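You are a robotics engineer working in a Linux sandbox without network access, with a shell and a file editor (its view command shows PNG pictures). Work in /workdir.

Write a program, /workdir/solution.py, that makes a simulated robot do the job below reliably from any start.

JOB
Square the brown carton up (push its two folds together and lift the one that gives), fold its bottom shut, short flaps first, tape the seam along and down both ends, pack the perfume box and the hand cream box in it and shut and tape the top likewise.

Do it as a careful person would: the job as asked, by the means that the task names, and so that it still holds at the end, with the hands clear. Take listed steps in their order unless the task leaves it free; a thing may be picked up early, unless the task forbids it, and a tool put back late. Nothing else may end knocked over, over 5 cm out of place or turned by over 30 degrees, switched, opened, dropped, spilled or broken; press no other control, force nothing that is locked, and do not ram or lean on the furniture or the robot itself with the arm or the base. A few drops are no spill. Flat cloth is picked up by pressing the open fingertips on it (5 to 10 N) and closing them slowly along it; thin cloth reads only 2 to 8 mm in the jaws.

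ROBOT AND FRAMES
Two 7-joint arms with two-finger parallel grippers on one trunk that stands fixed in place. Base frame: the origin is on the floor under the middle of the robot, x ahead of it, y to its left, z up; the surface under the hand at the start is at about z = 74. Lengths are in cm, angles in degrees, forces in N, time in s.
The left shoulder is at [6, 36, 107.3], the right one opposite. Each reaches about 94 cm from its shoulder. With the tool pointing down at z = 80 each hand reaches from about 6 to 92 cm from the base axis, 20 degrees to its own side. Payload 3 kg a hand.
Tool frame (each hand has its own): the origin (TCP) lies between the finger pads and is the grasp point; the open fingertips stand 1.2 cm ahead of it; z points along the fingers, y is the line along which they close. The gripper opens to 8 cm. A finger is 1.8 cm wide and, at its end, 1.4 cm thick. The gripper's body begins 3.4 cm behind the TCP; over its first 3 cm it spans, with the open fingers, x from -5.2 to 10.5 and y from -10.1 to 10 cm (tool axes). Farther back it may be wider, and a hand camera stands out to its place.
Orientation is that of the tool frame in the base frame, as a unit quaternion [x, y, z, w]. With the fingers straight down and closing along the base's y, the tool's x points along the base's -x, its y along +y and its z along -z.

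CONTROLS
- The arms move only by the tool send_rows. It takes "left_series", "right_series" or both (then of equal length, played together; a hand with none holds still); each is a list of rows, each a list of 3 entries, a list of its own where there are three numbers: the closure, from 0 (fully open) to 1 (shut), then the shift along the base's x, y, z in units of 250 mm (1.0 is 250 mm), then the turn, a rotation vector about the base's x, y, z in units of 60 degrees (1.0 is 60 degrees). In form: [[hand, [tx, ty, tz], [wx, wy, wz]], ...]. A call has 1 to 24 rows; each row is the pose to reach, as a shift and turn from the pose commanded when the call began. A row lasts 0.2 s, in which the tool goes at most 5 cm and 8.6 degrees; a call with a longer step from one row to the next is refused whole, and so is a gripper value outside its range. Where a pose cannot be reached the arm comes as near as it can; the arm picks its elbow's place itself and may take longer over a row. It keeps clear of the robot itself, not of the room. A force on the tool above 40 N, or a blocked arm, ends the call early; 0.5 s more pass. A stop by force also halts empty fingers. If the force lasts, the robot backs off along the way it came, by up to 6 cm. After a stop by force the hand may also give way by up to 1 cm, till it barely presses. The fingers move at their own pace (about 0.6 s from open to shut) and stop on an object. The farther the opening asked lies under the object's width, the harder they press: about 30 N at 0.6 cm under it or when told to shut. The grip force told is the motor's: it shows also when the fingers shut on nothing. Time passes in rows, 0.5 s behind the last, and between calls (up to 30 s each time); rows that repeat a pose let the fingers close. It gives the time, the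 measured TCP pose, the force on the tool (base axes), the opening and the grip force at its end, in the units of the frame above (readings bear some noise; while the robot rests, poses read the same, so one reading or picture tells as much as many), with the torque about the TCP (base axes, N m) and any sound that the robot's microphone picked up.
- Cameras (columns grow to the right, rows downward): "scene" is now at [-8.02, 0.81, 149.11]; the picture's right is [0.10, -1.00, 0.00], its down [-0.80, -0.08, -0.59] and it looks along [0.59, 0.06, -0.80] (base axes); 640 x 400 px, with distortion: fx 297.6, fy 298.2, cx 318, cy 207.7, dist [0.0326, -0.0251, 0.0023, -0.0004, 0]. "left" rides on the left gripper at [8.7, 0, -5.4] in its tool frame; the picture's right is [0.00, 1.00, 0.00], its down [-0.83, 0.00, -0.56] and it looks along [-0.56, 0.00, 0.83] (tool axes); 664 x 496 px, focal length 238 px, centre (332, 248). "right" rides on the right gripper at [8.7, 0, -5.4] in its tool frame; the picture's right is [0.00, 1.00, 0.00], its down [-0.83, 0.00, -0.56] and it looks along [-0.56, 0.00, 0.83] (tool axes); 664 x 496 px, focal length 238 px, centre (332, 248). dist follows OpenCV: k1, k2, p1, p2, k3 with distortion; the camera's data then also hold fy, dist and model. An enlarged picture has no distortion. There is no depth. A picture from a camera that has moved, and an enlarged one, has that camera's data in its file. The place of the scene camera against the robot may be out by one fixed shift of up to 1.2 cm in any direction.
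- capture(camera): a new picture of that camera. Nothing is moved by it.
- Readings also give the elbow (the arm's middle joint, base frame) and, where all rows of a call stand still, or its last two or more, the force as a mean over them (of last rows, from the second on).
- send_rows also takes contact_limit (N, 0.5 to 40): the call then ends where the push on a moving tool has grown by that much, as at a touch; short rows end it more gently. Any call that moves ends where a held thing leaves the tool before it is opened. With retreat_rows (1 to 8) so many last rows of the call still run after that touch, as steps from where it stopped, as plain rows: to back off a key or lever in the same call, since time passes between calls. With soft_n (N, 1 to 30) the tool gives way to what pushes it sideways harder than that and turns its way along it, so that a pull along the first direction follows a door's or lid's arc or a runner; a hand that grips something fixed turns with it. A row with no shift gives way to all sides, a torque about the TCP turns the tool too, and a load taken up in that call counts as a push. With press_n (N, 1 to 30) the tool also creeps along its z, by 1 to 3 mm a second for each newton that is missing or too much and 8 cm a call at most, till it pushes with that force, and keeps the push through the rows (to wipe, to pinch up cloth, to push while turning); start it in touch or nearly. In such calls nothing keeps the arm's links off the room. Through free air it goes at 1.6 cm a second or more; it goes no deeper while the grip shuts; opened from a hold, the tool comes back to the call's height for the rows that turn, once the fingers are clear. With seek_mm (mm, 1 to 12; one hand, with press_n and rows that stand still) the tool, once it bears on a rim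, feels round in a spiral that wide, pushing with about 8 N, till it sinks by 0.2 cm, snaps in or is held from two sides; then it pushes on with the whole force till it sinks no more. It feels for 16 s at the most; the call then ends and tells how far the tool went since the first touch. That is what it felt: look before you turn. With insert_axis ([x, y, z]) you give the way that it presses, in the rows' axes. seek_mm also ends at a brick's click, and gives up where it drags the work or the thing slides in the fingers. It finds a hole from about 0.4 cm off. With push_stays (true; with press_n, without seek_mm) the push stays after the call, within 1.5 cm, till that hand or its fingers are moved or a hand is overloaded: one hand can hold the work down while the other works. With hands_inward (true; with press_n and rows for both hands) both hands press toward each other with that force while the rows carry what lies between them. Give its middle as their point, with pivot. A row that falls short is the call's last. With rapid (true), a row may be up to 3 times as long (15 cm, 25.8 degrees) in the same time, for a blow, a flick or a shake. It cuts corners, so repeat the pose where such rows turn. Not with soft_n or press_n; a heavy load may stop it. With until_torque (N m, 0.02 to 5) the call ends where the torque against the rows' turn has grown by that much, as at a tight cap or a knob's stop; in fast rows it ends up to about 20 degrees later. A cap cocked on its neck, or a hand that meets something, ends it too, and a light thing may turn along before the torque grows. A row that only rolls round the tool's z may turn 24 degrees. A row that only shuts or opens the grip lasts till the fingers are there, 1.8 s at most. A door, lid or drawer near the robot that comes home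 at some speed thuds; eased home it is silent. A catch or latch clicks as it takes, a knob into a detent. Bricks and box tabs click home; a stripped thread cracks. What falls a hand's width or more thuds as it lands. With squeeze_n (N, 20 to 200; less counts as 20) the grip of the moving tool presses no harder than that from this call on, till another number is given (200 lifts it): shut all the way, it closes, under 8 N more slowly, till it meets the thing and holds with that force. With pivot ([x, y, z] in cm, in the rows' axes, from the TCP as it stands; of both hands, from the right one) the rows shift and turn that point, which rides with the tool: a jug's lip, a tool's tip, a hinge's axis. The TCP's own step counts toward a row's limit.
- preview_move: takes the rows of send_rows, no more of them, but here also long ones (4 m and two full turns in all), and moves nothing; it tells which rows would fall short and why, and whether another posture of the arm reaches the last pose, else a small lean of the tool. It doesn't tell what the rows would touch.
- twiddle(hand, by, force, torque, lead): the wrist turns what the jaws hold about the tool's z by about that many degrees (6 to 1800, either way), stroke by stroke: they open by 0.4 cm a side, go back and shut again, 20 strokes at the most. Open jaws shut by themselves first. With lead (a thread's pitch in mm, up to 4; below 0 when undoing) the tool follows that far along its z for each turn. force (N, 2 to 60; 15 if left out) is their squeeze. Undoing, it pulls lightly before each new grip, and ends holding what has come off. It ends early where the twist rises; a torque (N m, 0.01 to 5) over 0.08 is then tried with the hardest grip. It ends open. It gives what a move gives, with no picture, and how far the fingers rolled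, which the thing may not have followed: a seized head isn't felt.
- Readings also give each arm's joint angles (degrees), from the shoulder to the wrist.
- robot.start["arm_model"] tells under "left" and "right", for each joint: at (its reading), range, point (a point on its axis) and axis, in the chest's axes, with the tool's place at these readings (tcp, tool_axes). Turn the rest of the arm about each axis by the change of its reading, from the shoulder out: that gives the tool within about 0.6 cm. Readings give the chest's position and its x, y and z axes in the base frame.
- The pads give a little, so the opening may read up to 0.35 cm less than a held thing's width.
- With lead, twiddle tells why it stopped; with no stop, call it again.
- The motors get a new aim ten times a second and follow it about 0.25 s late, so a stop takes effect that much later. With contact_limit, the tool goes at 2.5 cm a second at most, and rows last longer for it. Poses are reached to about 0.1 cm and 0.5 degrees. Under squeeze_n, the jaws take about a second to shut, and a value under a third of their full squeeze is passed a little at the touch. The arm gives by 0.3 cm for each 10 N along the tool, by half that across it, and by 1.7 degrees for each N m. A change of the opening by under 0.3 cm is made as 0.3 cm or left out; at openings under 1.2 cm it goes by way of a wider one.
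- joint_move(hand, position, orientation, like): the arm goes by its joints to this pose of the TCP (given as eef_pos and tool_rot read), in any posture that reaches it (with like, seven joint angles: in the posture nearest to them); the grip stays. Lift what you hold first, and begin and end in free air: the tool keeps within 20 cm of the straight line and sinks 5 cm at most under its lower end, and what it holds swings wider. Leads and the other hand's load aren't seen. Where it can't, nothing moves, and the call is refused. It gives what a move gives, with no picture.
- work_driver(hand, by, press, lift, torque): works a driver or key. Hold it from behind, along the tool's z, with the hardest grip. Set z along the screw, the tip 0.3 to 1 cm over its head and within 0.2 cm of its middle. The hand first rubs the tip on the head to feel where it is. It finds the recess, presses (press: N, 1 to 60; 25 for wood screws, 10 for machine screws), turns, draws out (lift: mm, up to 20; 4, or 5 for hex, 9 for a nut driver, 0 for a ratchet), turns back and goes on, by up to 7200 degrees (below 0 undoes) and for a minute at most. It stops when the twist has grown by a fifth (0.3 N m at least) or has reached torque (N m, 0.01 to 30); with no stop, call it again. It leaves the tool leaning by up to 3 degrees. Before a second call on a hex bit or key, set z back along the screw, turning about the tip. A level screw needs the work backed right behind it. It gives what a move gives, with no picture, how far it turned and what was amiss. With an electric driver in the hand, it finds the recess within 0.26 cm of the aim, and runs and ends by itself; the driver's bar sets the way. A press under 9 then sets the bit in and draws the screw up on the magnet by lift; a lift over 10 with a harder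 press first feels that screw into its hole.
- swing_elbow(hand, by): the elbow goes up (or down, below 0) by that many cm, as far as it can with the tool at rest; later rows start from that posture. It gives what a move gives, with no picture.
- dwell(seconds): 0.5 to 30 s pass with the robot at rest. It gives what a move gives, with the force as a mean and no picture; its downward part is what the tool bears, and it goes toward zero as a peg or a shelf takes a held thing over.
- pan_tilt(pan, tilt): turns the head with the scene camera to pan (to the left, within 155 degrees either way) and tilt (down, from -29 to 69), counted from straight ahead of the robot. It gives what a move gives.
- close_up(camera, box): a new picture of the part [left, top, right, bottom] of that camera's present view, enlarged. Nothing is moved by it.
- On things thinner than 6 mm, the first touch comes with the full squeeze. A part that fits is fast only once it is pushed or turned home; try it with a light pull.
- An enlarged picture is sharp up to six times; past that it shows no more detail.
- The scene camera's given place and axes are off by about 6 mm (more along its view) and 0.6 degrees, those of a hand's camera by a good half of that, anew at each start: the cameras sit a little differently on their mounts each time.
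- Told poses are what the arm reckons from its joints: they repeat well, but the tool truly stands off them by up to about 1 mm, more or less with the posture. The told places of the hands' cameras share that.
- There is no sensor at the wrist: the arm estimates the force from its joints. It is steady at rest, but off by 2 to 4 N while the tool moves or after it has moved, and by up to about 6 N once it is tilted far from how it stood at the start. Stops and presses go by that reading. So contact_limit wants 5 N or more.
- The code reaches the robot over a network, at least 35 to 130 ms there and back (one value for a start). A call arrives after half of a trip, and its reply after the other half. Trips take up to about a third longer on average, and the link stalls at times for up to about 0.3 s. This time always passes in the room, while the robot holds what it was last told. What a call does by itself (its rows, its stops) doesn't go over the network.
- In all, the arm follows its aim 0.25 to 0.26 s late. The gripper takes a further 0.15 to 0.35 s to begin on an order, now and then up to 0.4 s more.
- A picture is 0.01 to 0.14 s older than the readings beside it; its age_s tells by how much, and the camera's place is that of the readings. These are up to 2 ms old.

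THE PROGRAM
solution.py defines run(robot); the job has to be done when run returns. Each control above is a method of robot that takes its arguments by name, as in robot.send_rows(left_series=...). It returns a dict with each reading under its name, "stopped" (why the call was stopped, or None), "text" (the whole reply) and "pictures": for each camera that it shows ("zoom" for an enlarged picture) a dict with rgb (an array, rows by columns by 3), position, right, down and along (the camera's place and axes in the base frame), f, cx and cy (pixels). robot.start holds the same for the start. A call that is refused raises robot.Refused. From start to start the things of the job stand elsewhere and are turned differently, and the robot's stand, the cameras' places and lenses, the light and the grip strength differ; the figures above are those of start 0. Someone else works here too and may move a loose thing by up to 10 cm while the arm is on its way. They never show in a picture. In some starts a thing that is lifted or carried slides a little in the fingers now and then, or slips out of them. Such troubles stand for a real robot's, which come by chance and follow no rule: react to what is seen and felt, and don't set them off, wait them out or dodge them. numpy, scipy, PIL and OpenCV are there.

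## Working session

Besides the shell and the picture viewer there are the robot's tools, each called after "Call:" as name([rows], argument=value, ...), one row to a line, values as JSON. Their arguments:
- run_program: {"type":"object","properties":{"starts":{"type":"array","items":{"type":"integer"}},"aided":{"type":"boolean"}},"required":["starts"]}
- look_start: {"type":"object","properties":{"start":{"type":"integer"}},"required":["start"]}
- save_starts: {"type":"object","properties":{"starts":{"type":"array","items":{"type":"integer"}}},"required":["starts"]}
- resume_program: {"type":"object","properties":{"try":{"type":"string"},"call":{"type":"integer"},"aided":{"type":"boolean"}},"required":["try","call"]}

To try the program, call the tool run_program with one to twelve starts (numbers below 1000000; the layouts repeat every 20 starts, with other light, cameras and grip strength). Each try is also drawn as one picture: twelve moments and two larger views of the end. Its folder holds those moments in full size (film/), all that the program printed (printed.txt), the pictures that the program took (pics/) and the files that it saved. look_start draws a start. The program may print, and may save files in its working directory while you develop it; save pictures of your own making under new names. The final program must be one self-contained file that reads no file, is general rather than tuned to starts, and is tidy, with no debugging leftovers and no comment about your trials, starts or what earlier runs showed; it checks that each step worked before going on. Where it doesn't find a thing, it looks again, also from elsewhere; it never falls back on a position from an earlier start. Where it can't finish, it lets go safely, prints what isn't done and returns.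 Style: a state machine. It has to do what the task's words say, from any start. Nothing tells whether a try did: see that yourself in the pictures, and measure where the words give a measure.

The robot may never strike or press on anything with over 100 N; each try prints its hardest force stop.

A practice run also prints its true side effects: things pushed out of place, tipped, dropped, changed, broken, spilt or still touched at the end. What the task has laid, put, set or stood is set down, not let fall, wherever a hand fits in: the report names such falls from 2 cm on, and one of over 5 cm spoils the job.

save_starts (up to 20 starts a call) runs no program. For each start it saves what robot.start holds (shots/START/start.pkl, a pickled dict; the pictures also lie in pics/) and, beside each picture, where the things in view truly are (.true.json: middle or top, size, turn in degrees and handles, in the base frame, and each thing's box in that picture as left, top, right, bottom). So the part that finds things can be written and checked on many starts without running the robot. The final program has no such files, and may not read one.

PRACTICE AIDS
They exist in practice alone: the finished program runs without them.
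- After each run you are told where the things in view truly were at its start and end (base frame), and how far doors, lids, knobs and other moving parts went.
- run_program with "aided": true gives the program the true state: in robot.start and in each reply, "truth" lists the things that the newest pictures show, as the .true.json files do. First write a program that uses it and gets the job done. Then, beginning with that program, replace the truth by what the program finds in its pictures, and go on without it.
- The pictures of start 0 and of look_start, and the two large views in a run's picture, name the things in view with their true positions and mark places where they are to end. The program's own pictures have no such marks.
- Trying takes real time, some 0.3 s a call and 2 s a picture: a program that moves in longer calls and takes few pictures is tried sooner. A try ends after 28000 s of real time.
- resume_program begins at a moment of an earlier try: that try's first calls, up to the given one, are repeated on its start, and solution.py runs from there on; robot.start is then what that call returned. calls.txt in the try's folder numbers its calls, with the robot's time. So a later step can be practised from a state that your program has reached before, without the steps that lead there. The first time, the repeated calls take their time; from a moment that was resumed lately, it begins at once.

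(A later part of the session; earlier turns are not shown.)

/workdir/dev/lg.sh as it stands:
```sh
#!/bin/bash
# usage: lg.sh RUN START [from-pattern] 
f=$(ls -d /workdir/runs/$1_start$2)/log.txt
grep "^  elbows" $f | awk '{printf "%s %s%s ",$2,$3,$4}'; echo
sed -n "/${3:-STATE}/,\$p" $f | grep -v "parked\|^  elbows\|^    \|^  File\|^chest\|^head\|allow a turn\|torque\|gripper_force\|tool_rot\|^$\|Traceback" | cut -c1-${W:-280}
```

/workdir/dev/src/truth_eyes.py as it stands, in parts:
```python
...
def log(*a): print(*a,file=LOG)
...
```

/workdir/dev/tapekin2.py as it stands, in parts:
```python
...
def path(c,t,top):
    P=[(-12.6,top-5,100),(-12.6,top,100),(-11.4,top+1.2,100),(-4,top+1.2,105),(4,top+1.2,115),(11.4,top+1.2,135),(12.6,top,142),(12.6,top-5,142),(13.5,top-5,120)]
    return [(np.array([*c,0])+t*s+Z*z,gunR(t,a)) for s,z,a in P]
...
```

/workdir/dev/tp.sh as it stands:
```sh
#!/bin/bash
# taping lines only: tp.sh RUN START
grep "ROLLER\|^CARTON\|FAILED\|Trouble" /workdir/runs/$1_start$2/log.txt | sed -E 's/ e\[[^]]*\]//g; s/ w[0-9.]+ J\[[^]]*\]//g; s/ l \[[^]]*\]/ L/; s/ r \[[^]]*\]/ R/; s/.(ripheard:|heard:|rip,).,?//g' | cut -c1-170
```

Call:
run_program(starts=[1,4,0,2,5,6], aided=true)

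```text
start 1: the program ran to its end; ended at 172 s after 72 calls; force stops 0; side effects: parcel gun is still touched; picture: runs/060_start1/film.png
truly, at the start (base frame, cm): brown carton middle [70.1, -10.1, 74.2], turned -70.0 degrees; perfume box middle [77.6, 17.5, 76.4], turned 36.0 degrees; brown carton inside top [66.1, -11.5, 81.8], turned -70.0 degrees; hand cream box middle [70.1, 26.9, 76.2], turned 41.0 degrees; brown carton back bottom flap middle [67.0, -27.1, 75.1], turned to 0.0 degrees (shut 90.0, open 0.0); brown carton back wall middle [75.1, -24.2, 75.1], turned to 178.0 degrees (shut 90.0, open 0.0); brown carton front bottom flap middle [62.0, -13.0, 74.2], turned to 0.0 degrees (shut 90.0, open 0.0); brown carton left bottom flap middle [61.1, -9.6, 74.8], turned to 0.0 degrees (shut 90.0, open 0.0); brown carton left wall middle [68.9, -6.8, 74.8], turned to 2.0 degrees (shut 90.0, open 0.0); wooden tray middle [73.9, 22.2, 74.6], turned 129.0 degrees; red tape gun middle [72.1, -49.7, 76.9], turned -13.0 degrees; brown carton back top flap middle [83.2, -21.3, 75.1], turned to 0.0 degrees (shut 90.0, open 0.0); brown carton front top flap middle [78.2, -7.2, 74.2], turned to 0.0 degrees (shut 90.0, open 0.0); brown carton left top flap middle [76.7, -4.0, 74.8], turned to 0.0 degrees (shut 90.0, open 0.0)
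truly, at the end (base frame, cm): brown carton middle [57.3, -7.3, 86.4], turned -164.0 degrees; perfume box middle [77.6, 17.5, 76.4], turned 36.0 degrees; brown carton inside top [59.4, -14.7, 90.6], turned -164.0 degrees; hand cream box middle [70.1, 26.9, 76.2], turned 41.0 degrees; red tape gun middle [81.2, -20.8, 108.1], turned 13.0 degrees; brown carton back bottom flap middle [61.3, -19.1, 93.7], turned to 50.2 degrees (shut 90.0, open 0.0); brown carton left bottom flap middle [66.8, -12.7, 90.6], turned to 93.4 degrees (shut 90.0, open 0.0); brown carton left wall middle [70.4, -11.6, 86.4], turned to 92.2 degrees (shut 90.0, open 0.0); brown carton front bottom flap middle [58.1, -10.2, 93.7], turned to 50.1 degrees (shut 90.0, open 0.0); brown carton back wall middle [62.1, -21.9, 86.4], turned to 87.8 degrees (shut 90.0, open 0.0); brown carton right bottom flap middle [52.6, -16.5, 90.6], turned to 93.4 degrees (shut 90.0, open 0.0); brown carton left top flap middle [70.4, -11.6, 78.2], turned to 0.0 degrees (shut 90.0, open 0.0); brown carton back top flap middle [62.1, -21.9, 77.8], turned to 0.8 degrees (shut 90.0, open 0.0); brown carton right wall middle [48.9, -17.7, 86.4], turned to 92.2 degrees (shut 90.0, open 0.0); brown carton front top flap middle [57.3, -7.4, 77.8], turned to 0.8 degrees (shut 90.0, open 0.0); carton leaflet middle [111.2, -17.1, 87.3], turned -81.0 degrees
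truly, parts that move: brown carton back bottom flap turns from 90 (shut) to 0 (open) degrees: 0 at the start, 0 to 90.4 on the way, 50.2 at the end; brown carton back wall turns from 90 (shut) to 0 (open) degrees: 178 at the start, 45 to 178 on the way, 87.8 at the end; brown carton front bottom flap turns from 90 (shut) to 0 (open) degrees: 0 at the start, 0 to 90.4 on the way, 50.1 at the end; brown carton left bottom flap turns from 90 (shut) to 0 (open) degrees: 0 at the start, 0 to 155.8 on the way, 93.4 at the end; brown carton left wall turns from 90 (shut) to 0 (open) degrees: 2 at the start, 2 to 135 on the way, 92.2 at the end; brown carton back top flap turns from 90 (shut) to 0 (open) degrees: 0 at the start, 0 to 0.8 on the way, 0.8 at the end; brown carton front top flap turns from 90 (shut) to 0 (open) degrees: 0 at the start, 0 to 1.2 on the way, 0.8 at the end; brown carton left top flap turns from 90 (shut) to 0 (open) degrees: 0 at the start, 0 to 0 on the way, 0 at the end
FAILED in tape Trouble('the right hand did not reach its pose')

start 4: the program ran to its end; ended at 587 s after 259 calls; force stops 0; side effects: none; picture: runs/060_start4/film.png
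truly, at the start (base frame, cm): brown carton middle [58.4, -10.5, 74.2], turned 43.0 degrees; perfume box middle [55.7, 18.7, 76.4], turned -45.0 degrees; brown carton inside top [61.3, -13.6, 81.8], turned 43.0 degrees; hand cream box middle [63.8, 27.5, 76.2], turned -40.0 degrees; brown carton left bottom flap middle [61.4, -18.9, 74.8], turned to 0.0 degrees (shut 90.0, open 0.0); brown carton left wall middle [55.8, -12.9, 74.8], turned to 2.0 degrees (shut 90.0, open 0.0); brown carton front bottom flap middle [64.3, -16.8, 74.2], turned to 0.0 degrees (shut 90.0, open 0.0); wooden tray middle [59.8, 23.1, 74.6], turned 47.0 degrees; red tape gun middle [60.7, -45.3, 76.9], turned -4.0 degrees; brown carton left top flap middle [50.2, -6.8, 74.8], turned to 0.0 degrees (shut 90.0, open 0.0); brown carton front top flap middle [52.5, -4.2, 74.2], turned to 0.0 degrees (shut 90.0, open 0.0); brown carton back top flap middle [63.5, 6.0, 75.1], turned to 0.0 degrees (shut 90.0, open 0.0); brown carton back bottom flap middle [75.3, -6.7, 75.1], turned to 0.0 degrees (shut 90.0, open 0.0); brown carton back wall middle [69.4, -0.3, 75.1], turned to 178.0 degrees (shut 90.0, open 0.0)
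truly, at the end (base frame, cm): brown carton middle [49.6, -6.2, 79.0], turned 26.0 degrees; brown carton left top flap middle [46.3, -16.5, 83.2], turned to 93.4 degrees (shut 90.0, open 0.0); red tape gun middle [61.3, -45.3, 76.9], turned -4.0 degrees; brown carton back top flap middle [54.5, -16.7, 83.8], turned to 90.5 degrees (shut 90.0, open 0.0); wooden tray middle [59.8, 23.1, 74.6], turned 47.0 degrees; brown carton left wall middle [42.9, -18.1, 79.0], turned to 90.7 degrees (shut 90.0, open 0.0); brown carton back wall middle [56.2, -20.1, 79.0], turned to 89.3 degrees (shut 90.0, open 0.0); brown carton front top flap middle [51.3, -9.6, 83.8], turned to 90.5 degrees (shut 90.0, open 0.0)
truly, parts that move: brown carton left bottom flap turns from 90 (shut) to 0 (open) degrees: 0 at the start, 0 to 153.6 on the way, 89.8 at the end; brown carton left wall turns from 90 (shut) to 0 (open) degrees: 2 at the start, 2 to 135 on the way, 90.7 at the end; brown carton front bottom flap turns from 90 (shut) to 0 (open) degrees: 0 at the start, -0.1 to 90.5 on the way, 90.1 at the end; brown carton left top flap turns from 90 (shut) to 0 (open) degrees: 0 at the start, 0 to 154.6 on the way, 93.4 at the end; brown carton front top flap turns from 90 (shut) to 0 (open) degrees: 0 at the start, -94.4 to 90.6 on the way, 90.5 at the end; brown carton back top flap turns from 90 (shut) to 0 (open) degrees: 0 at the start, -94 to 90.5 on the way, 90.5 at the end; brown carton back bottom flap turns from 90 (shut) to 0 (open) degrees: 0 at the start, 0 to 90.5 on the way, 90.1 at the end; brown carton back wall turns from 90 (shut) to 0 (open) degrees: 178 at the start, 45 to 178 on the way, 89.3 at the end
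finished

start 0: the program ran to its end; ended at 572 s after 241 calls; force stops 0; side effects: none; picture: runs/060_start0/film.png
truly, at the start (base frame, cm): perfume box middle [50.8, 27.9, 76.4], turned -174.0 degrees; brown carton inside top [42.2, -17.1, 81.8], turned -63.0 degrees; hand cream box middle [52.7, 16.1, 76.2], turned -169.0 degrees; wooden tray middle [51.7, 22.0, 74.6], turned -81.0 degrees; brown carton back top flap middle [60.4, -24.7, 75.1], turned to 0.0 degrees (shut 90.0, open 0.0); brown carton back wall middle [52.7, -28.6, 75.1], turned to 178.0 degrees (shut 90.0, open 0.0); brown carton back bottom flap middle [45.0, -32.5, 75.1], turned to 0.0 degrees (shut 90.0, open 0.0); brown carton front top flap middle [53.7, -11.3, 74.2], turned to 0.0 degrees (shut 90.0, open 0.0); brown carton left top flap middle [51.8, -8.4, 74.8], turned to 0.0 degrees (shut 90.0, open 0.0); brown carton left wall middle [44.4, -12.1, 74.8], turned to 2.0 degrees (shut 90.0, open 0.0); carton leaflet middle [90.8, -22.5, 87.3], turned -82.0 degrees; brown carton front bottom flap middle [38.2, -19.1, 74.2], turned to 0.0 degrees (shut 90.0, open 0.0); red tape gun middle [52.4, -55.4, 76.9], turned 18.0 degrees; brown carton left bottom flap middle [37.0, -15.8, 74.8], turned to 0.0 degrees (shut 90.0, open 0.0)
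truly, at the end (base frame, cm): brown carton middle [49.8, -6.0, 79.0], turned 26.0 degrees; red tape gun middle [52.6, -55.0, 76.9], turned 18.0 degrees; wooden tray middle [51.7, 22.0, 74.6], turned -81.0 degrees; brown carton left top flap middle [46.4, -16.2, 83.2], turned to 92.8 degrees (shut 90.0, open 0.0); brown carton back top flap middle [54.7, -16.5, 83.8], turned to 90.5 degrees (shut 90.0, open 0.0); brown carton left wall middle [43.0, -17.8, 79.0], turned to 90.4 degrees (shut 90.0, open 0.0); brown carton back wall middle [56.3, -19.9, 79.0], turned to 89.6 degrees (shut 90.0, open 0.0); brown carton front top flap middle [51.4, -9.5, 83.8], turned to 90.5 degrees (shut 90.0, open 0.0)
truly, parts that move: brown carton back top flap turns from 90 (shut) to 0 (open) degrees: 0 at the start, -95.2 to 90.5 on the way, 90.5 at the end; brown carton back wall turns from 90 (shut) to 0 (open) degrees: 178 at the start, 45.7 to 178 on the way, 89.6 at the end; brown carton back bottom flap turns from 90 (shut) to 0 (open) degrees: 0 at the start, 0 to 90.5 on the way, 90.2 at the end; brown carton front top flap turns from 90 (shut) to 0 (open) degrees: 0 at the start, -93.8 to 90.5 on the way, 90.5 at the end; brown carton left top flap turns from 90 (shut) to 0 (open) degrees: 0 at the start, 0 to 154.2 on the way, 92.8 at the end; brown carton left wall turns from 90 (shut) to 0 (open) degrees: 2 at the start, 2 to 134.3 on the way, 90.4 at the end; brown carton front bottom flap turns from 90 (shut) to 0 (open) degrees: 0 at the start, 0 to 90.6 on the way, 90.2 at the end; brown carton left bottom flap turns from 90 (shut) to 0 (open) degrees: 0 at the start, 0 to 154.5 on the way, 89.9 at the end
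finished

start 2: the program ran to its end; ended at 481 s after 205 calls; force stops 0; side effects: parcel gun is still touched; picture: runs/060_start2/film.png
truly, at the start (base frame, cm): brown carton middle [63.2, -15.5, 74.2], turned -79.0 degrees; perfume box middle [76.9, 11.3, 76.4], turned 52.0 degrees; brown carton inside top [59.0, -16.3, 81.8], turned -79.0 degrees; hand cream box middle [67.2, 18.3, 76.2], turned 56.0 degrees; brown carton back bottom flap middle [57.6, -31.8, 75.1], turned to 0.0 degrees (shut 90.0, open 0.0); wooden tray middle [72.1, 14.8, 74.6], turned 144.0 degrees; brown carton back wall middle [66.1, -30.2, 75.1], turned to 178.0 degrees (shut 90.0, open 0.0); brown carton front bottom flap middle [54.7, -17.1, 74.2], turned to 0.0 degrees (shut 90.0, open 0.0); brown carton left bottom flap middle [54.4, -13.6, 74.8], turned to 0.0 degrees (shut 90.0, open 0.0); brown carton back top flap middle [74.6, -28.5, 75.1], turned to 0.0 degrees (shut 90.0, open 0.0); brown carton left wall middle [62.5, -12.0, 74.8], turned to 2.0 degrees (shut 90.0, open 0.0); red tape gun middle [61.9, -55.1, 76.9], turned 17.0 degrees; brown carton front top flap middle [71.6, -13.8, 74.2], turned to 0.0 degrees (shut 90.0, open 0.0); brown carton left top flap middle [70.6, -10.4, 74.8], turned to 0.0 degrees (shut 90.0, open 0.0)
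truly, at the end (base frame, cm): brown carton middle [49.6, -11.1, 79.0], turned 26.0 degrees; perfume box middle [53.3, -18.0, 76.3], turned -64.0 degrees; hand cream box middle [53.4, -18.0, 79.9], turned -64.0 degrees; red tape gun middle [69.6, -10.5, 93.1], turned 22.0 degrees; brown carton left top flap middle [46.4, -21.3, 83.2], turned to 93.0 degrees (shut 90.0, open 0.0); brown carton front top flap middle [50.9, -13.7, 86.3], turned to 48.8 degrees (shut 90.0, open 0.0); brown carton back top flap middle [55.1, -22.4, 86.3], turned to 49.0 degrees (shut 90.0, open 0.0); brown carton left wall middle [42.9, -22.9, 79.0], turned to 89.9 degrees (shut 90.0, open 0.0); brown carton right top flap middle [59.6, -14.8, 83.1], turned to 94.2 degrees (shut 90.0, open 0.0); brown carton left bottom flap middle [46.4, -21.3, 74.8], turned to 93.4 degrees (shut 90.0, open 0.0); brown carton right wall middle [63.1, -13.2, 79.0], turned to 89.9 degrees (shut 90.0, open 0.0); brown carton back wall middle [56.3, -25.0, 79.0], turned to 90.1 degrees (shut 90.0, open 0.0); brown carton front bottom flap middle [51.3, -14.6, 74.2], turned to 90.5 degrees (shut 90.0, open 0.0); brown carton back bottom flap middle [54.7, -21.5, 74.2], turned to 90.5 degrees (shut 90.0, open 0.0); brown carton right bottom flap middle [59.6, -14.8, 74.8], turned to 93.4 degrees (shut 90.0, open 0.0); wooden tray middle [72.1, 14.8, 74.6], turned 144.0 degrees
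truly, parts that move: brown carton back bottom flap turns from 90 (shut) to 0 (open) degrees: 0 at the start, 0 to 90.7 on the way, 90.5 at the end; brown carton back wall turns from 90 (shut) to 0 (open) degrees: 178 at the start, 45 to 178 on the way, 90.1 at the end; brown carton front bottom flap turns from 90 (shut) to 0 (open) degrees: 0 at the start, 0 to 90.8 on the way, 90.5 at the end; brown carton left bottom flap turns from 90 (shut) to 0 (open) degrees: 0 at the start, 0 to 155.1 on the way, 93.4 at the end; brown carton back top flap turns from 90 (shut) to 0 (open) degrees: 0 at the start, -94.3 to 90.6 on the way, 49 at the end; brown carton left wall turns from 90 (shut) to 0 (open) degrees: 2 at the start, 2 to 135 on the way, 89.9 at the end; brown carton front top flap turns from 90 (shut) to 0 (open) degrees: 0 at the start, -94.4 to 90.6 on the way, 48.8 at the end; brown carton left top flap turns from 90 (shut) to 0 (open) degrees: 0 at the start, 0 to 155.1 on the way, 93 at the end
FAILED in tape Trouble('the left hand did not reach its pose')

start 5: the program ran to its end; ended at 233 s after 94 calls; force stops 0; side effects: none; picture: runs/060_start5/film.png
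truly, at the start (base frame, cm): brown carton middle [53.6, -10.5, 74.2], turned -55.0 degrees; perfume box middle [47.8, 19.4, 76.4], turned -108.0 degrees; brown carton inside top [50.1, -13.0, 81.8], turned -55.0 degrees; hand cream box middle [59.4, 16.3, 76.2], turned -103.0 degrees; wooden tray middle [53.6, 17.8, 74.6], turned -15.0 degrees; brown carton back bottom flap middle [55.1, -27.8, 75.1], turned to 0.0 degrees (shut 90.0, open 0.0); brown carton back wall middle [62.2, -22.8, 75.1], turned to 178.0 degrees (shut 90.0, open 0.0); brown carton front bottom flap middle [46.5, -15.5, 74.2], turned to 0.0 degrees (shut 90.0, open 0.0); brown carton left bottom flap middle [44.8, -12.4, 74.8], turned to 0.0 degrees (shut 90.0, open 0.0); brown carton left wall middle [51.6, -7.7, 74.8], turned to 2.0 degrees (shut 90.0, open 0.0); red tape gun middle [49.8, -49.7, 76.9], turned -18.0 degrees; brown carton back top flap middle [69.3, -17.9, 75.1], turned to 0.0 degrees (shut 90.0, open 0.0); brown carton front top flap middle [60.7, -5.6, 74.2], turned to 0.0 degrees (shut 90.0, open 0.0); brown carton left top flap middle [58.3, -2.9, 74.8], turned to 0.0 degrees (shut 90.0, open 0.0)
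truly, at the end (base frame, cm): brown carton middle [49.5, -6.3, 86.4], turned -155.0 degrees; perfume box middle [47.8, 19.4, 76.4], turned -108.0 degrees; brown carton inside top [52.8, -13.2, 90.6], turned -155.0 degrees; hand cream box middle [59.4, 16.3, 76.2], turned -103.0 degrees; brown carton front bottom flap middle [51.1, -9.7, 91.2], turned to 90.6 degrees (shut 90.0, open 0.0); brown carton left bottom flap middle [59.4, -10.1, 90.5], turned to 94.5 degrees (shut 90.0, open 0.0); brown carton left wall middle [62.9, -8.5, 86.4], turned to 89.6 degrees (shut 90.0, open 0.0); wooden tray middle [53.6, 17.8, 74.6], turned -15.0 degrees; brown carton front top flap middle [49.5, -6.3, 77.8], turned to -0.1 degrees (shut 90.0, open 0.0); brown carton right bottom flap middle [46.1, -16.4, 90.5], turned to 94.3 degrees (shut 90.0, open 0.0); brown carton back bottom flap middle [54.3, -16.8, 91.2], turned to 90.6 degrees (shut 90.0, open 0.0); brown carton left top flap middle [62.9, -8.5, 78.2], turned to 0.0 degrees (shut 90.0, open 0.0); brown carton right wall middle [42.6, -18.0, 86.4], turned to 89.6 degrees (shut 90.0, open 0.0); brown carton back wall middle [56.0, -20.2, 86.4], turned to 90.4 degrees (shut 90.0, open 0.0); brown carton right top flap middle [42.6, -18.0, 78.2], turned to -0.0 degrees (shut 90.0, open 0.0); brown carton back top flap middle [55.9, -20.2, 77.8], turned to 1.0 degrees (shut 90.0, open 0.0)
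truly, parts that move: brown carton back bottom flap turns from 90 (shut) to 0 (open) degrees: 0 at the start, 0 to 90.6 on the way, 90.6 at the end; brown carton back wall turns from 90 (shut) to 0 (open) degrees: 178 at the start, 45 to 178 on the way, 90.4 at the end; brown carton front bottom flap turns from 90 (shut) to 0 (open) degrees: 0 at the start, 0 to 90.6 on the way, 90.6 at the end; brown carton left bottom flap turns from 90 (shut) to 0 (open) degrees: 0 at the start, 0 to 155.7 on the way, 94.5 at the end; brown carton left wall turns from 90 (shut) to 0 (open) degrees: 2 at the start, 2 to 135 on the way, 89.6 at the end; brown carton back top flap turns from 90 (shut) to 0 (open) degrees: 0 at the start, 0 to 2.4 on the way, 1 at the end; brown carton front top flap turns from 90 (shut) to 0 (open) degrees: 0 at the start, -1.4 to 0.5 on the way, -0.1 at the end; brown carton left top flap turns from 90 (shut) to 0 (open) degrees: 0 at the start, 0 to 0 on the way, 0 at the end
FAILED in return_gun Trouble('stopped in row 13 (right hand): the held thing left the tool; the commanded pose is now the measured one')

start 6: the program ran to its end; ended at 563 s after 242 calls; force stops 0; side effects: none; picture: runs/060_start6/film.png
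truly, at the start (base frame, cm): brown carton middle [46.7, -8.9, 74.2], turned -107.0 degrees; perfume box middle [54.6, 26.5, 76.4], turned 114.0 degrees; brown carton inside top [42.6, -7.6, 81.8], turned -107.0 degrees; hand cream box middle [43.8, 21.3, 76.2], turned 119.0 degrees; brown carton back top flap middle [50.5, -25.7, 75.1], turned to 0.0 degrees (shut 90.0, open 0.0); brown carton back wall middle [42.3, -23.2, 75.1], turned to 178.0 degrees (shut 90.0, open 0.0); brown carton front top flap middle [54.9, -11.4, 74.2], turned to 0.0 degrees (shut 90.0, open 0.0); brown carton left top flap middle [55.6, -7.9, 74.8], turned to 0.0 degrees (shut 90.0, open 0.0); wooden tray middle [49.2, 23.9, 74.6], turned -154.0 degrees; brown carton left wall middle [47.7, -5.5, 74.8], turned to 2.0 degrees (shut 90.0, open 0.0); brown carton back bottom flap middle [34.0, -20.6, 75.1], turned to 0.0 degrees (shut 90.0, open 0.0); brown carton front bottom flap middle [38.4, -6.3, 74.2], turned to 0.0 degrees (shut 90.0, open 0.0); brown carton left bottom flap middle [39.8, -3.1, 74.8], turned to 0.0 degrees (shut 90.0, open 0.0); red tape gun middle [50.8, -50.8, 76.9], turned -3.0 degrees; carton leaflet middle [90.5, -25.0, 87.3], turned -84.0 degrees
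truly, at the end (base frame, cm): brown carton middle [49.9, -5.9, 79.0], turned 26.0 degrees; red tape gun middle [51.5, -50.6, 76.9], turned -3.0 degrees; wooden tray middle [49.2, 23.9, 74.6], turned -154.0 degrees; brown carton left top flap middle [46.5, -16.2, 83.2], turned to 93.7 degrees (shut 90.0, open 0.0); brown carton back top flap middle [54.7, -16.4, 83.8], turned to 90.5 degrees (shut 90.0, open 0.0); brown carton left wall middle [43.1, -17.8, 79.0], turned to 90.9 degrees (shut 90.0, open 0.0); brown carton back wall middle [56.4, -19.9, 79.0], turned to 89.1 degrees (shut 90.0, open 0.0); brown carton front top flap middle [51.6, -9.4, 83.8], turned to 90.4 degrees (shut 90.0, open 0.0)
truly, parts that move: brown carton back top flap turns from 90 (shut) to 0 (open) degrees: 0 at the start, -93.6 to 90.5 on the way, 90.5 at the end; brown carton back wall turns from 90 (shut) to 0 (open) degrees: 178 at the start, 45 to 178 on the way, 89.1 at the end; brown carton front top flap turns from 90 (shut) to 0 (open) degrees: 0 at the start, -94.1 to 90.4 on the way, 90.4 at the end; brown carton left top flap turns from 90 (shut) to 0 (open) degrees: 0 at the start, 0 to 156.2 on the way, 93.7 at the end; brown carton left wall turns from 90 (shut) to 0 (open) degrees: 2 at the start, 2 to 135 on the way, 90.9 at the end; brown carton back bottom flap turns from 90 (shut) to 0 (open) degrees: 0 at the start, 0 to 90.5 on the way, 90 at the end; brown carton front bottom flap turns from 90 (shut) to 0 (open) degrees: 0 at the start, 0 to 90.5 on the way, 90 at the end; brown carton left bottom flap turns from 90 (shut) to 0 (open) degrees: 0 at the start, 0 to 155.2 on the way, 90.1 at the end
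finished
```

```bash
cd /workdir; bash dev/lg.sh 060 5 "STATE take_gun" | grep -v rolled | cut -c1-260 | tail -30; tail -8 runs/060_start5/calls.txt | cut -c1-250; echo -----1; bash dev/lg.sh 060 1 "STATE take_gun" | cut -c1-300 | grep -v "^left_\|^right_"| tail -12; echo -----2;  bash dev/lg.sh 060 2 "STATE take_gun" | cut -c1-300 | grep -v "^left_\|^right_"| tail -14
```

```text
survey [35.0,-35.92] place_flat [26.38,-32.28] place_flat [0,0] square [34.91,-41.41] stand_up [35.01,-42.09] fold_short_flaps [35.08,-35.73] fold_long_flaps [42.99,-35.01] take_gun [34.72,-49.29] tape [34.72,-37.7] 
STATE take_gun [53.0 -13.0 245.0]
gun [49.8 -49.7 -18.0] true [49.8 -49.7 -18.0] True
heldgun gripped 32.3 ('[-3.7 1.7 -0.0]', -18.0, 0)
   t=163 gripped l [42.0 26.0 110.0] e[0.1 -0.0 -0.0] F[-0.3 2.4 -1.5] w8.01 J[2,-33,12,146,7,67,10] | r [45.7 -50.0 76.9] e[0.0 0.0 0.0] F[-0.5 -0.6 -0.1] w2.20 J[-15,20,-3,150,6,10,-6]
heldgun raised 32.6 ('[-3.8 1.7 -0.1]', -82.0, 90)
   t=168 raised l [42.0 26.0 110.0] e[0.1 -0.0 -0.0] F[-0.8 -0.2 -1.2] w8.01 J[2,-33,12,146,7,67,10] | r [45.8 -50.0 97.4] e[0.1 -0.0 -0.0] F[0.6 -1.3 -8.1] w2.20 J[-29,36,-9,102,38,129,20]
STATE tape [53.0 -13.0 245.0]
heldgun ready 32.0 ('[-3.8 1.7 -0.1]', 22.0, 90)
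   t=180 ready l [46.1 -16.3 92.7] e[0.0 0.0 0.0] F[-2.0 0.8 15.7] w7.90 J[19,32,39,106,-40,48,80] | r [67.5 -6.2 104.1] e[0.0 0.0 0.0] F[0.1 -1.8 -8.1] w2.20 J[2,44,8,80,76,102,47]
   t=180 free l [46.1 -16.3 92.7] e[0.0 0.0 0.0] F[-2.0 0.8 15.7] w7.90 J[19,32,39,106,-40,48,80] | r [67.5 -6.2 104.1] e[0.0 0.0 0.0] F[0.1 -1.8 -8.1] w2.20 J[2,44,8,80,76,102,47] | ROLLER -15.09 0.01 -5.50 Ft 0.7 set()
   t=194 top l [46.1 -16.3 92.7] e[0.0 -0.0 0.0] F[-2.2 0.1 17.2] w7.90 J[19,32,39,106,-41,48,80] | r [63.5 -8.1 110.7] e[0.0 0.0 0.0] F[0.1 -1.5 -8.0] w2.20 J[-1,32,8,92,76,103,47] | ROLLER -10.76 -0.01 1.05 Ft 0.5 {'rip','ripheard:','heard:'}
STATE return_gun [53.0 -13.0 245.0]
   t=233 FAILED l [49.3 9.6 99.4] e[-0.0 0.1 -1.2] F[-0.1 0.5 -2.4] w8.01 J[-3,-2,35,132,1,49,31] | r [45.8 -49.5 103.6] e[0.0 0.0 0.0] F[0.6 -0.8 -4.2] w0.00 J[-27,29,-12,103,40,134,24]
<run_path>.Trouble: stopped in row 13 (right hand): the held thing left the tool; the commanded pose is now the measured one
time: 233.0
left_eef_pos: [49.27, 9.57, 99.37]
left_wrist_force: [-0.1, 0.5, -2.4]
left_grip_width: 8.01
left_joint angles: [-3.3, -1.6, 34.6, 132.4, 1.2, 48.9, 30.9]
left_elbow: [12.22, 31.7, 139.1]
right_eef_pos: [45.82, -49.52, 103.63]
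right_wrist_force: [0.6, -0.8, -4.2]
right_grip_width: 0.0
right_joint angles: [-26.8, 29.1, -11.7, 103.0, 40.0, 133.7, 23.8]
right_elbow: [25.3, -47.58, 130.98]
heard: thud
stopped in row 13 (right hand): the held thing left the tool; the commanded pose is now the measured one
87 213.8 s send_rows
88 219.2 s send_rows
89 221.5 s send_rows
90 224.1 s send_rows
91 225.8 s send_rows
92 227.1 s send_rows
93 229.8 s send_rows
94 233.0 s send_rows
-----1
survey [35.4,-35.68] place_flat [26.1,-33.39] place_flat [0,0] square [34.99,-37.1] stand_up [35.2,-43.7] fold_short_flaps [35.08,-36.0] fold_long_flaps [40.8,-36.69] take_gun [34.9,-51.11] 
STATE take_gun [61.5 -14.0 245.0]
gun [72.1 -49.7 -13.0] true [72.1 -49.7 -13.0] True
heldgun gripped 37.4 ('[-3.8 1.7 0.0]', -13.0, 0)
   t=164 gripped l [42.0 26.0 110.0] e[0.0 0.0 -0.0] F[-1.3 0.9 0.6] w8.02 J[3,-33,11,146,7,67,10] | r [68.0 -50.4 77.0] e[-0.0 -0.0 0.1] F[1.6 2.3 0.1] w2.20 J[-10,42,-3,105,4,34,-2]
heldgun raised 37.1 ('[-3.8 1.7 0.1]', -87.0, 89)
   t=168 raised l [42.0 25.9 110.0] e[0.0 -0.0 -0.0] F[-1.5 0.1 -0.2] w8.02 J[3,-33,11,146,7,67,10] | r [52.0 -50.5 97.5] e[0.0 -0.1 0.1] F[1.0 0.1 -0.6] w2.20 J[-33,40,-4,94,47,127,30]
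STATE tape [61.5 -14.0 245.0]
   t=172 FAILED l [42.0 26.0 110.0] e[0.0 0.0 -0.0] F[-0.3 -1.2 -0.7] w8.02 J[3,-33,11,146,7,67,10] | r [79.1 -21.5 111.7] e[0.0 0.0 0.0] F[0.6 0.3 -1.7] w2.20 J[-9,73,13,24,75,112,76]
<run_path>.Trouble: the right hand did not reach its pose
time: 171.8
right hand out of reach, approached as far as the arm can: row 14 (row 14: the arm is stretched; short by 1.4 cm and 0.0 degrees)
-----2
   t=446 swivelled l [49.6 -10.8 90.3] e[-0.0 0.1 0.1] F[-2.6 1.3 -0.9] w7.95 J[-5,36,49,120,-50,17,14] | r [56.3 -25.3 90.2] e[-0.0 -0.1 0.0] F[2.4 0.1 -0.6] w7.95 J[-10,14,16,128,26,50,-128]
   t=452 long shut l [51.5 -14.7 85.4] e[0.1 -0.1 0.6] F[2.9 -3.1 9.2] w7.95 J[5,46,41,110,-56,17,18] | r [54.5 -21.2 85.4] e[-0.1 0.2 0.6] F[-3.3 7.0 14.9] w7.95 J[-7,19,18,131,28,42,-128]
CARTON upright (90, 49) [53.0 -18.0 205.0] true [53.0 -18.1 205.7] Kbf=90 Ktf=49 Kw=90 ftf=49 lbf=93 ltf=93 lw=90 rtf=94 [('[53.3 -18.0 76.3]', -64.0, 1), ('[53.4 -18.0 79.9]', -64.0, 1)]
STATE take_gun [53.0 -18.0 245.0]
gun [61.8 -55.1 16.0] true [61.8 -55.1 16.0] True
heldgun gripped 43.4 ('[-3.9 1.7 -0.1]', 16.0, 0)
   t=470 gripped l [42.0 26.0 110.0] e[-0.0 0.0 0.0] F[0.0 1.4 -0.6] w7.95 J[3,-33,11,146,7,67,10] | r [58.6 -57.7 76.8] e[-0.0 0.0 -0.1] F[0.1 0.0 0.5] w2.20 J[-14,34,-8,121,10,26,-45]
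heldgun raised 42.6 ('[-3.9 1.7 -0.1]', -101.0, 90)
   t=474 raised l [42.0 26.0 110.0] e[0.0 0.0 0.0] F[-0.3 0.5 -1.7] w7.95 J[3,-33,11,146,7,67,10] | r [52.0 -57.7 97.4] e[0.0 -0.0 -0.0] F[1.1 1.9 -4.9] w2.20 J[-28,54,-18,71,46,144,24]
STATE tape [53.0 -18.0 245.0]
   t=481 FAILED l [45.2 -19.6 92.7] e[0.0 0.0 0.0] F[-1.4 1.6 -0.4] w7.95 J[25,35,37,100,-40,51,81] | r [67.5 -11.3 96.7] e[-0.0 -0.1 -0.0] F[-0.2 1.6 -4.2] w2.20 J[5,51,-4,79,78,109,40]
<run_path>.Trouble: the left hand did not reach its pose
time: 481.3
left hand out of reach, approached as far as the arm can: row 12 (row 12: the arm would meet the other arm; short by 1.8 cm and 0.0 degrees)
```

View /workdir/runs/060_start5/film.png

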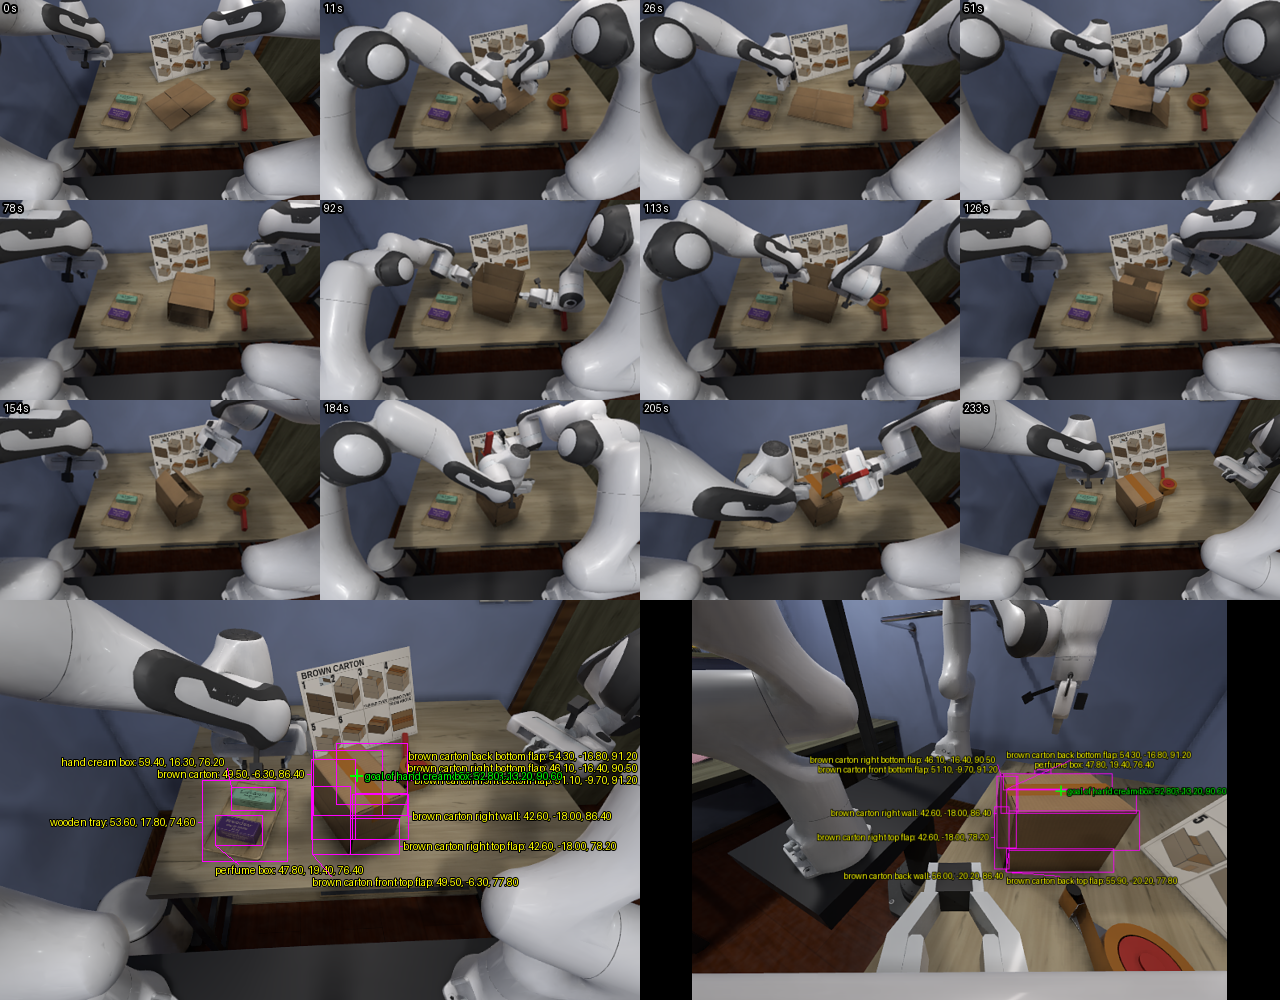

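```bash
cd /workdir; bash dev/tp.sh 060 5 | tail -18; ls runs/060_start5/film runs/060_start5; grep -n "w[0-9.]* J" runs/060_start5/log.txt | tail -5 | sed -E 's/.*\| r /r /' | cut -c1-140
```

```text
CARTON lying (0, 0) [53.2 -21.5 253.0] true [52.8 -21.9 253.0] Kw=87 rw=93 []
CARTON bottom up (0, 0) [53.0 -13.0 245.0] true [53.1 -13.0 244.9] Kw=91 lw=89 rw=89 []
CARTON bottom up (90, 0) [53.0 -13.0 245.0] true [53.0 -13.0 244.9] Kw=91 lbf=93 lw=89 rbf=94 rw=89 []
CARTON bottom up (90, 49) [53.0 -13.0 205.0] true [52.7 -13.2 204.7] Kbf=50 Kw=90 fbf=50 lbf=93 rbf=94 rw=90 []
   t=180 free L F[-2.0 0.8 15.7] | R F[0.1 -1.8 -8.1] | ROLLER -15.09 0.01 -5.50 Ft 0.7 set()
   t=184 rolled -11.4 -5.5 L F[-2.6 0.3 17.5] | R F[4.7 0.5 -7.7] | ROLLER -12.00 -0.01 -5.47 Ft -4.4 set()
   t=186 rolled -11.4 -3.5 L F[-2.6 0.3 17.4] | R F[3.6 -1.2 -7.7] | ROLLER -11.95 0.05 -3.46 Ft -2.8 {'rip',}
   t=189 rolled -10.7 1.9 L F[-2.4 0.3 17.4] | R F[-0.3 -1.6 -9.4] | ROLLER -10.67 0.00 1.92 Ft 0.9 {'rip',}
   t=194 top L F[-2.2 0.1 17.2] | R F[0.1 -1.5 -8.0] | ROLLER -10.76 -0.01 1.05 Ft 0.5 {'rip',}
   t=197 rolled -5.0 0.9 L F[-2.2 0.2 17.1] | R F[0.8 -1.7 -0.6] | ROLLER -4.94 -0.11 1.19 Ft -0.0 {'rip',}
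   t=207 rolled 9.0 0.7 L F[0.4 0.6 -0.4] | R F[-0.1 -1.1 -0.0] | ROLLER 8.71 -0.01 1.05 Ft 0.6 {'rip',}
   t=219 rolled 13.7 -1.8 L F[-1.8 -0.2 18.8] | R F[0.1 -1.8 -8.4] | ROLLER 13.72 -0.01 -1.90 Ft 0.6 {'rip',}
   t=222 rolled 12.1 -1.8 L F[-1.2 -0.2 18.4] | R F[-6.8 -5.6 -6.5] | ROLLER 12.73 -0.04 -2.20 Ft 8.6 {'rip',}
   t=224 rolled 12.1 -5.5 L F[-1.3 -0.1 18.5] | R F[-5.2 -4.0 -7.7] | ROLLER 12.67 -0.09 -5.81 Ft 6.5 {'rip',}
   t=226 rolled 12.1 -5.5 L F[-1.3 0.1 18.6] | R F[-4.7 -4.7 -8.3] | ROLLER 12.64 -0.11 -5.80 Ft 6.3 {'snap',}
   t=233 FAILED L F[-0.1 0.5 -2.4] | R F[0.6 -0.8 -4.2]
    raise Trouble(stopped)
<run_path>.Trouble: stopped in row 13 (right hand): the held thing left the tool; the commanded pose is now the measured one
runs/060_start5:
01_survey_scene.pkl
02_surveyz_zoom.pkl
03_flat_left.pkl
04_flat_right.pkl
05_flat_left.pkl
06_flat_right.pkl
07_flat_left.pkl
08_flat_right.pkl
09_carton_zoom.pkl
10_carton_zoom.pkl
11_carton_zoom.pkl
12_carton_zoom.pkl
13_gun_right.pkl
14_heldgun_right.pkl
15_heldgun_right.pkl
16_heldgun_right.pkl
calls.txt
film
film.png
log.txt
pics
printed.txt
solution.py

runs/060_start5/film:
00_0s.png
01_11s.png
02_26s.png
03_51s.png
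04_78s.png
05_92s.png
06_113s.png
07_126s.png
08_154s.png
09_184s.png
10_205s.png
11_233s.png
r [30.2 -23.6 103.7] e[-0.0 0.1 -0.0] F[0.1 -1.8 -8.4] w2.20 J[-13,-9,-2,157,54,110,-24] | ROLLER 13.72 -0.01 -1.90 Ft 0.6 {'rip','ripheard:
r [31.4 -23.0 103.7] e[-0.2 -0.0 -0.0] F[-6.8 -5.6 -6.5] w2.22 J[-12,-7,-2,155,56,109,-22] | ROLLER 12.73 -0.04 -2.20 Ft 8.6 {'rip','riphear
r [31.4 -23.0 100.0] e[-0.2 0.0 0.0] F[-5.2 -4.0 -7.7] w2.22 J[-12,-1,-1,155,55,106,-27] | ROLLER 12.67 -0.09 -5.81 Ft 6.5 {'rip','heard:'}
r [32.8 -22.3 101.1] e[-0.2 0.0 -0.0] F[-4.7 -4.7 -8.3] w2.24 J[-11,-1,0,153,57,106,-19] | ROLLER 12.64 -0.11 -5.80 Ft 6.3 {'ripheard:','sna
r [45.8 -49.5 103.6] e[0.0 0.0 0.0] F[0.6 -0.8 -4.2] w0.00 J[-27,29,-12,103,40,134,24]
```

```bash
cd /workdir; python3 -c "
from PIL import Image
im=Image.open('runs/060_start5/film/11_233s.png'); print(im.size)
w,h=im.size; im.crop((int(w*.3),int(h*.15),int(w*.95),int(h*.8))).resize((1000,int(1000*h/w)),Image.LANCZOS).save('dev/a.png')"; cat runs/060_start5/printed.txt; sed -n 85,95p runs/060_start5/calls.txt
```

```text
(640, 400)
FAILED in return_gun Trouble('stopped in row 13 (right hand): the held thing left the tool; the commanded pose is now the measured one')
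85 209.5 s send_rows
86 211.5 s send_rows
87 213.8 s send_rows
88 219.2 s send_rows
89 221.5 s send_rows
90 224.1 s send_rows
91 225.8 s send_rows
92 227.1 s send_rows
93 229.8 s send_rows
94 233.0 s send_rows
```

View /workdir/dev/a.png

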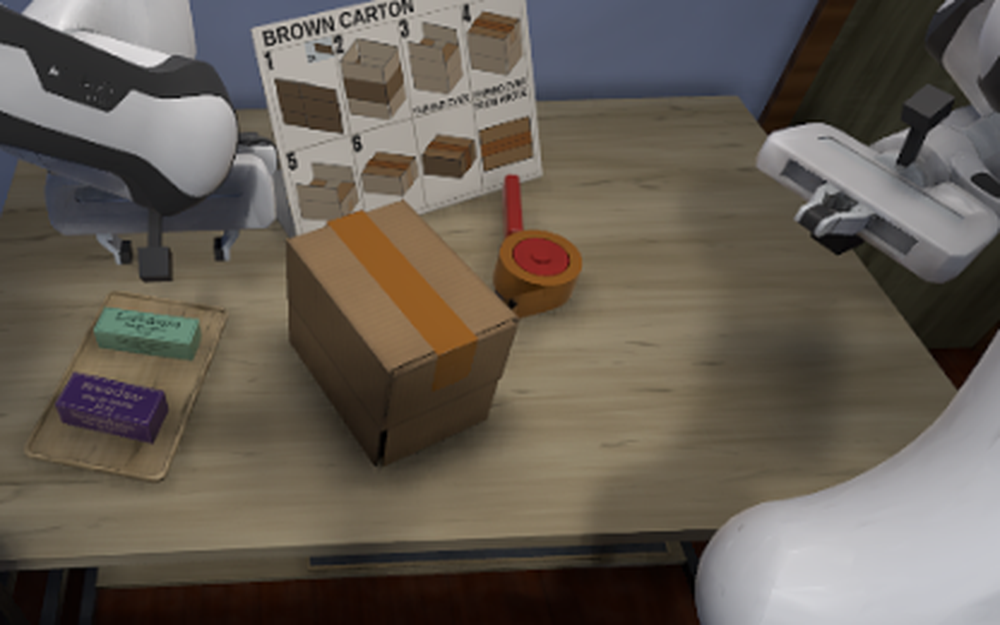

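```bash
cd /workdir
cat > dev/data.py <<'E'
import pickle,glob,cv2,numpy as np,os
def load(f):
    d=pickle.load(open(f,'rb')); d['pic']['rgb']=cv2.imdecode(d['pic'].pop('png'),1); d['file']=f; return d
def files(pat,runs='05[4-9]*|0[6-9]*|1*'):
    return sorted(f for r in runs.split('|') for f in glob.glob('/workdir/runs/%s/*%s.pkl'%(r,pat)))
def short(f): return f.split('/')[-2].replace('_start','s')+'/'+os.path.basename(f)[:2]
def sheet(ims,cols,W,out='/workdir/dev/a.png',names=None,gamma=0.75):
    o=[]
    for k,im in enumerate(ims):
        if im.ndim==2: im=np.dstack([im]*3)
        im=cv2.resize(im,(W,int(im.shape[0]*W/im.shape[1])),interpolation=cv2.INTER_AREA)
        im=((im/255.)**gamma*255).astype('uint8')
        if names: cv2.putText(im,names[k],(2,11),0,.4,(255,255,0),1)
        o.append(im)
    H=max(i.shape[0] for i in o); M=np.zeros((H*((len(o)+cols-1)//cols),W*cols,3),'uint8')
    for k,i in enumerate(o): M[k//cols*H:k//cols*H+i.shape[0],k%cols*W:k%cols*W+W]=i
    cv2.imwrite(out,M[...,::-1])
E
cat > /tmp/a.py <<'E'
import sys; sys.path.insert(0,'dev')
from data import *
D=[load(f) for f in files('carton_zoom','060_start4')]
sheet([d['pic']['rgb'] for d in D[:12]],4,380,names=[str((d['stance'],d['flaps'])) for d in D])
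E
python3 /tmp/a.py
```

```text
(no output)
```

View /workdir/dev/a.png

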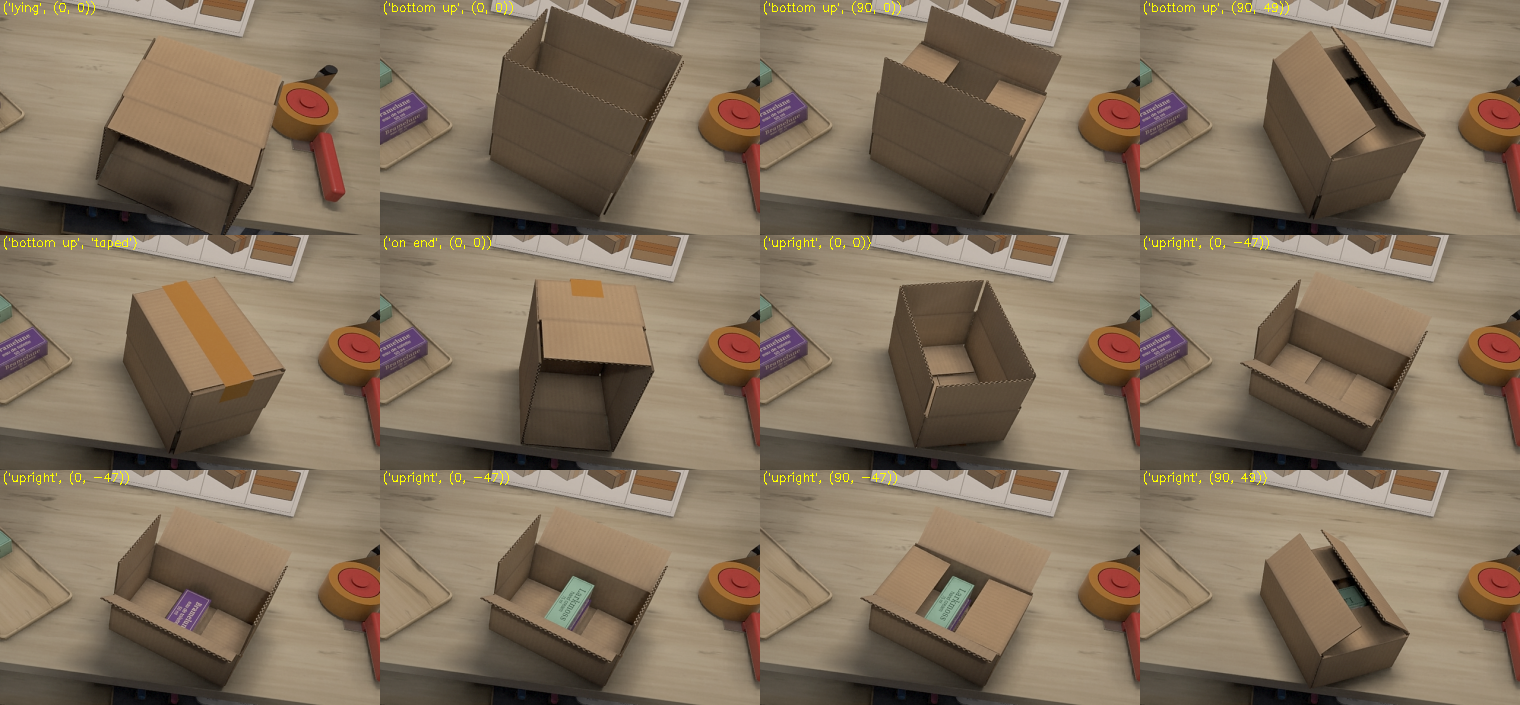

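```bash
cd /workdir; cat > /tmp/a.py <<'E'
import sys; sys.path.insert(0,'dev')
from data import *
fs=files('surveyz_zoom','060*|059_start15|058_start14|054_start3')
print(len(fs))
ims=[]
for f in fs[:9]:
    fz=sorted(glob.glob(os.path.dirname(f)+'/*carton_zoom.pkl'))[3]
    for g in (f,fz):
        d=load(g); im=cv2.GaussianBlur(d['pic']['rgb'].astype('float32'),(0,0),1.0)+2
        L=np.log(im); a=L[...,0]-L[...,1]; b=L[...,1]-L[...,2]
        h,w=a.shape; sl=(slice(h//4,3*h//4),slice(w//8,7*w//8)) if g==f else (slice(h//4,h),slice(0,w//4))
        a0,b0=np.median(a[sl]),np.median(b[sl]); print(short(g),round(a0,3),round(b0,3),np.median(im[sl],axis=(0,1)).round())
        ims.append(np.clip(80+(a-a0)*900,0,255).astype('uint8'))
sheet(ims[:16],4,380,gamma=1)
E
python3 /tmp/a.py
```

```text
9
054s3/02 0.12 0.273 [141. 116.  85.]
054s3/12 0.114 0.277 [149. 134. 101.]
058s14/02 0.052 0.15 [102.  93.  78.]
058s14/12 0.057 0.157 [103.  99.  85.]
059s15/02 -0.008 0.174 [93. 88. 73.]
059s15/20 -0.006 0.177 [ 99. 100.  83.]
060s0/02 0.113 0.241 [101.  86.  65.]
060s0/12 0.11 0.241 [107.  97.  75.]
060s1/02 0.112 0.239 [83. 74. 62.]
060s1/12 0.104 0.228 [118. 106.  84.]
060s2/02 0.136 0.264 [109.  93.  67.]
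060s2/12 0.135 0.264 [121. 105.  81.]
060s4/02 0.139 0.23 [119.  99.  75.]
060s4/20 0.136 0.225 [126. 108.  87.]
060s5/02 0.114 0.216 [107.  93.  73.]
060s5/12 0.117 0.221 [110.  99.  79.]
060s6/02 0.129 0.286 [113.  95.  69.]
060s6/12 0.123 0.28 [122. 108.  81.]
```

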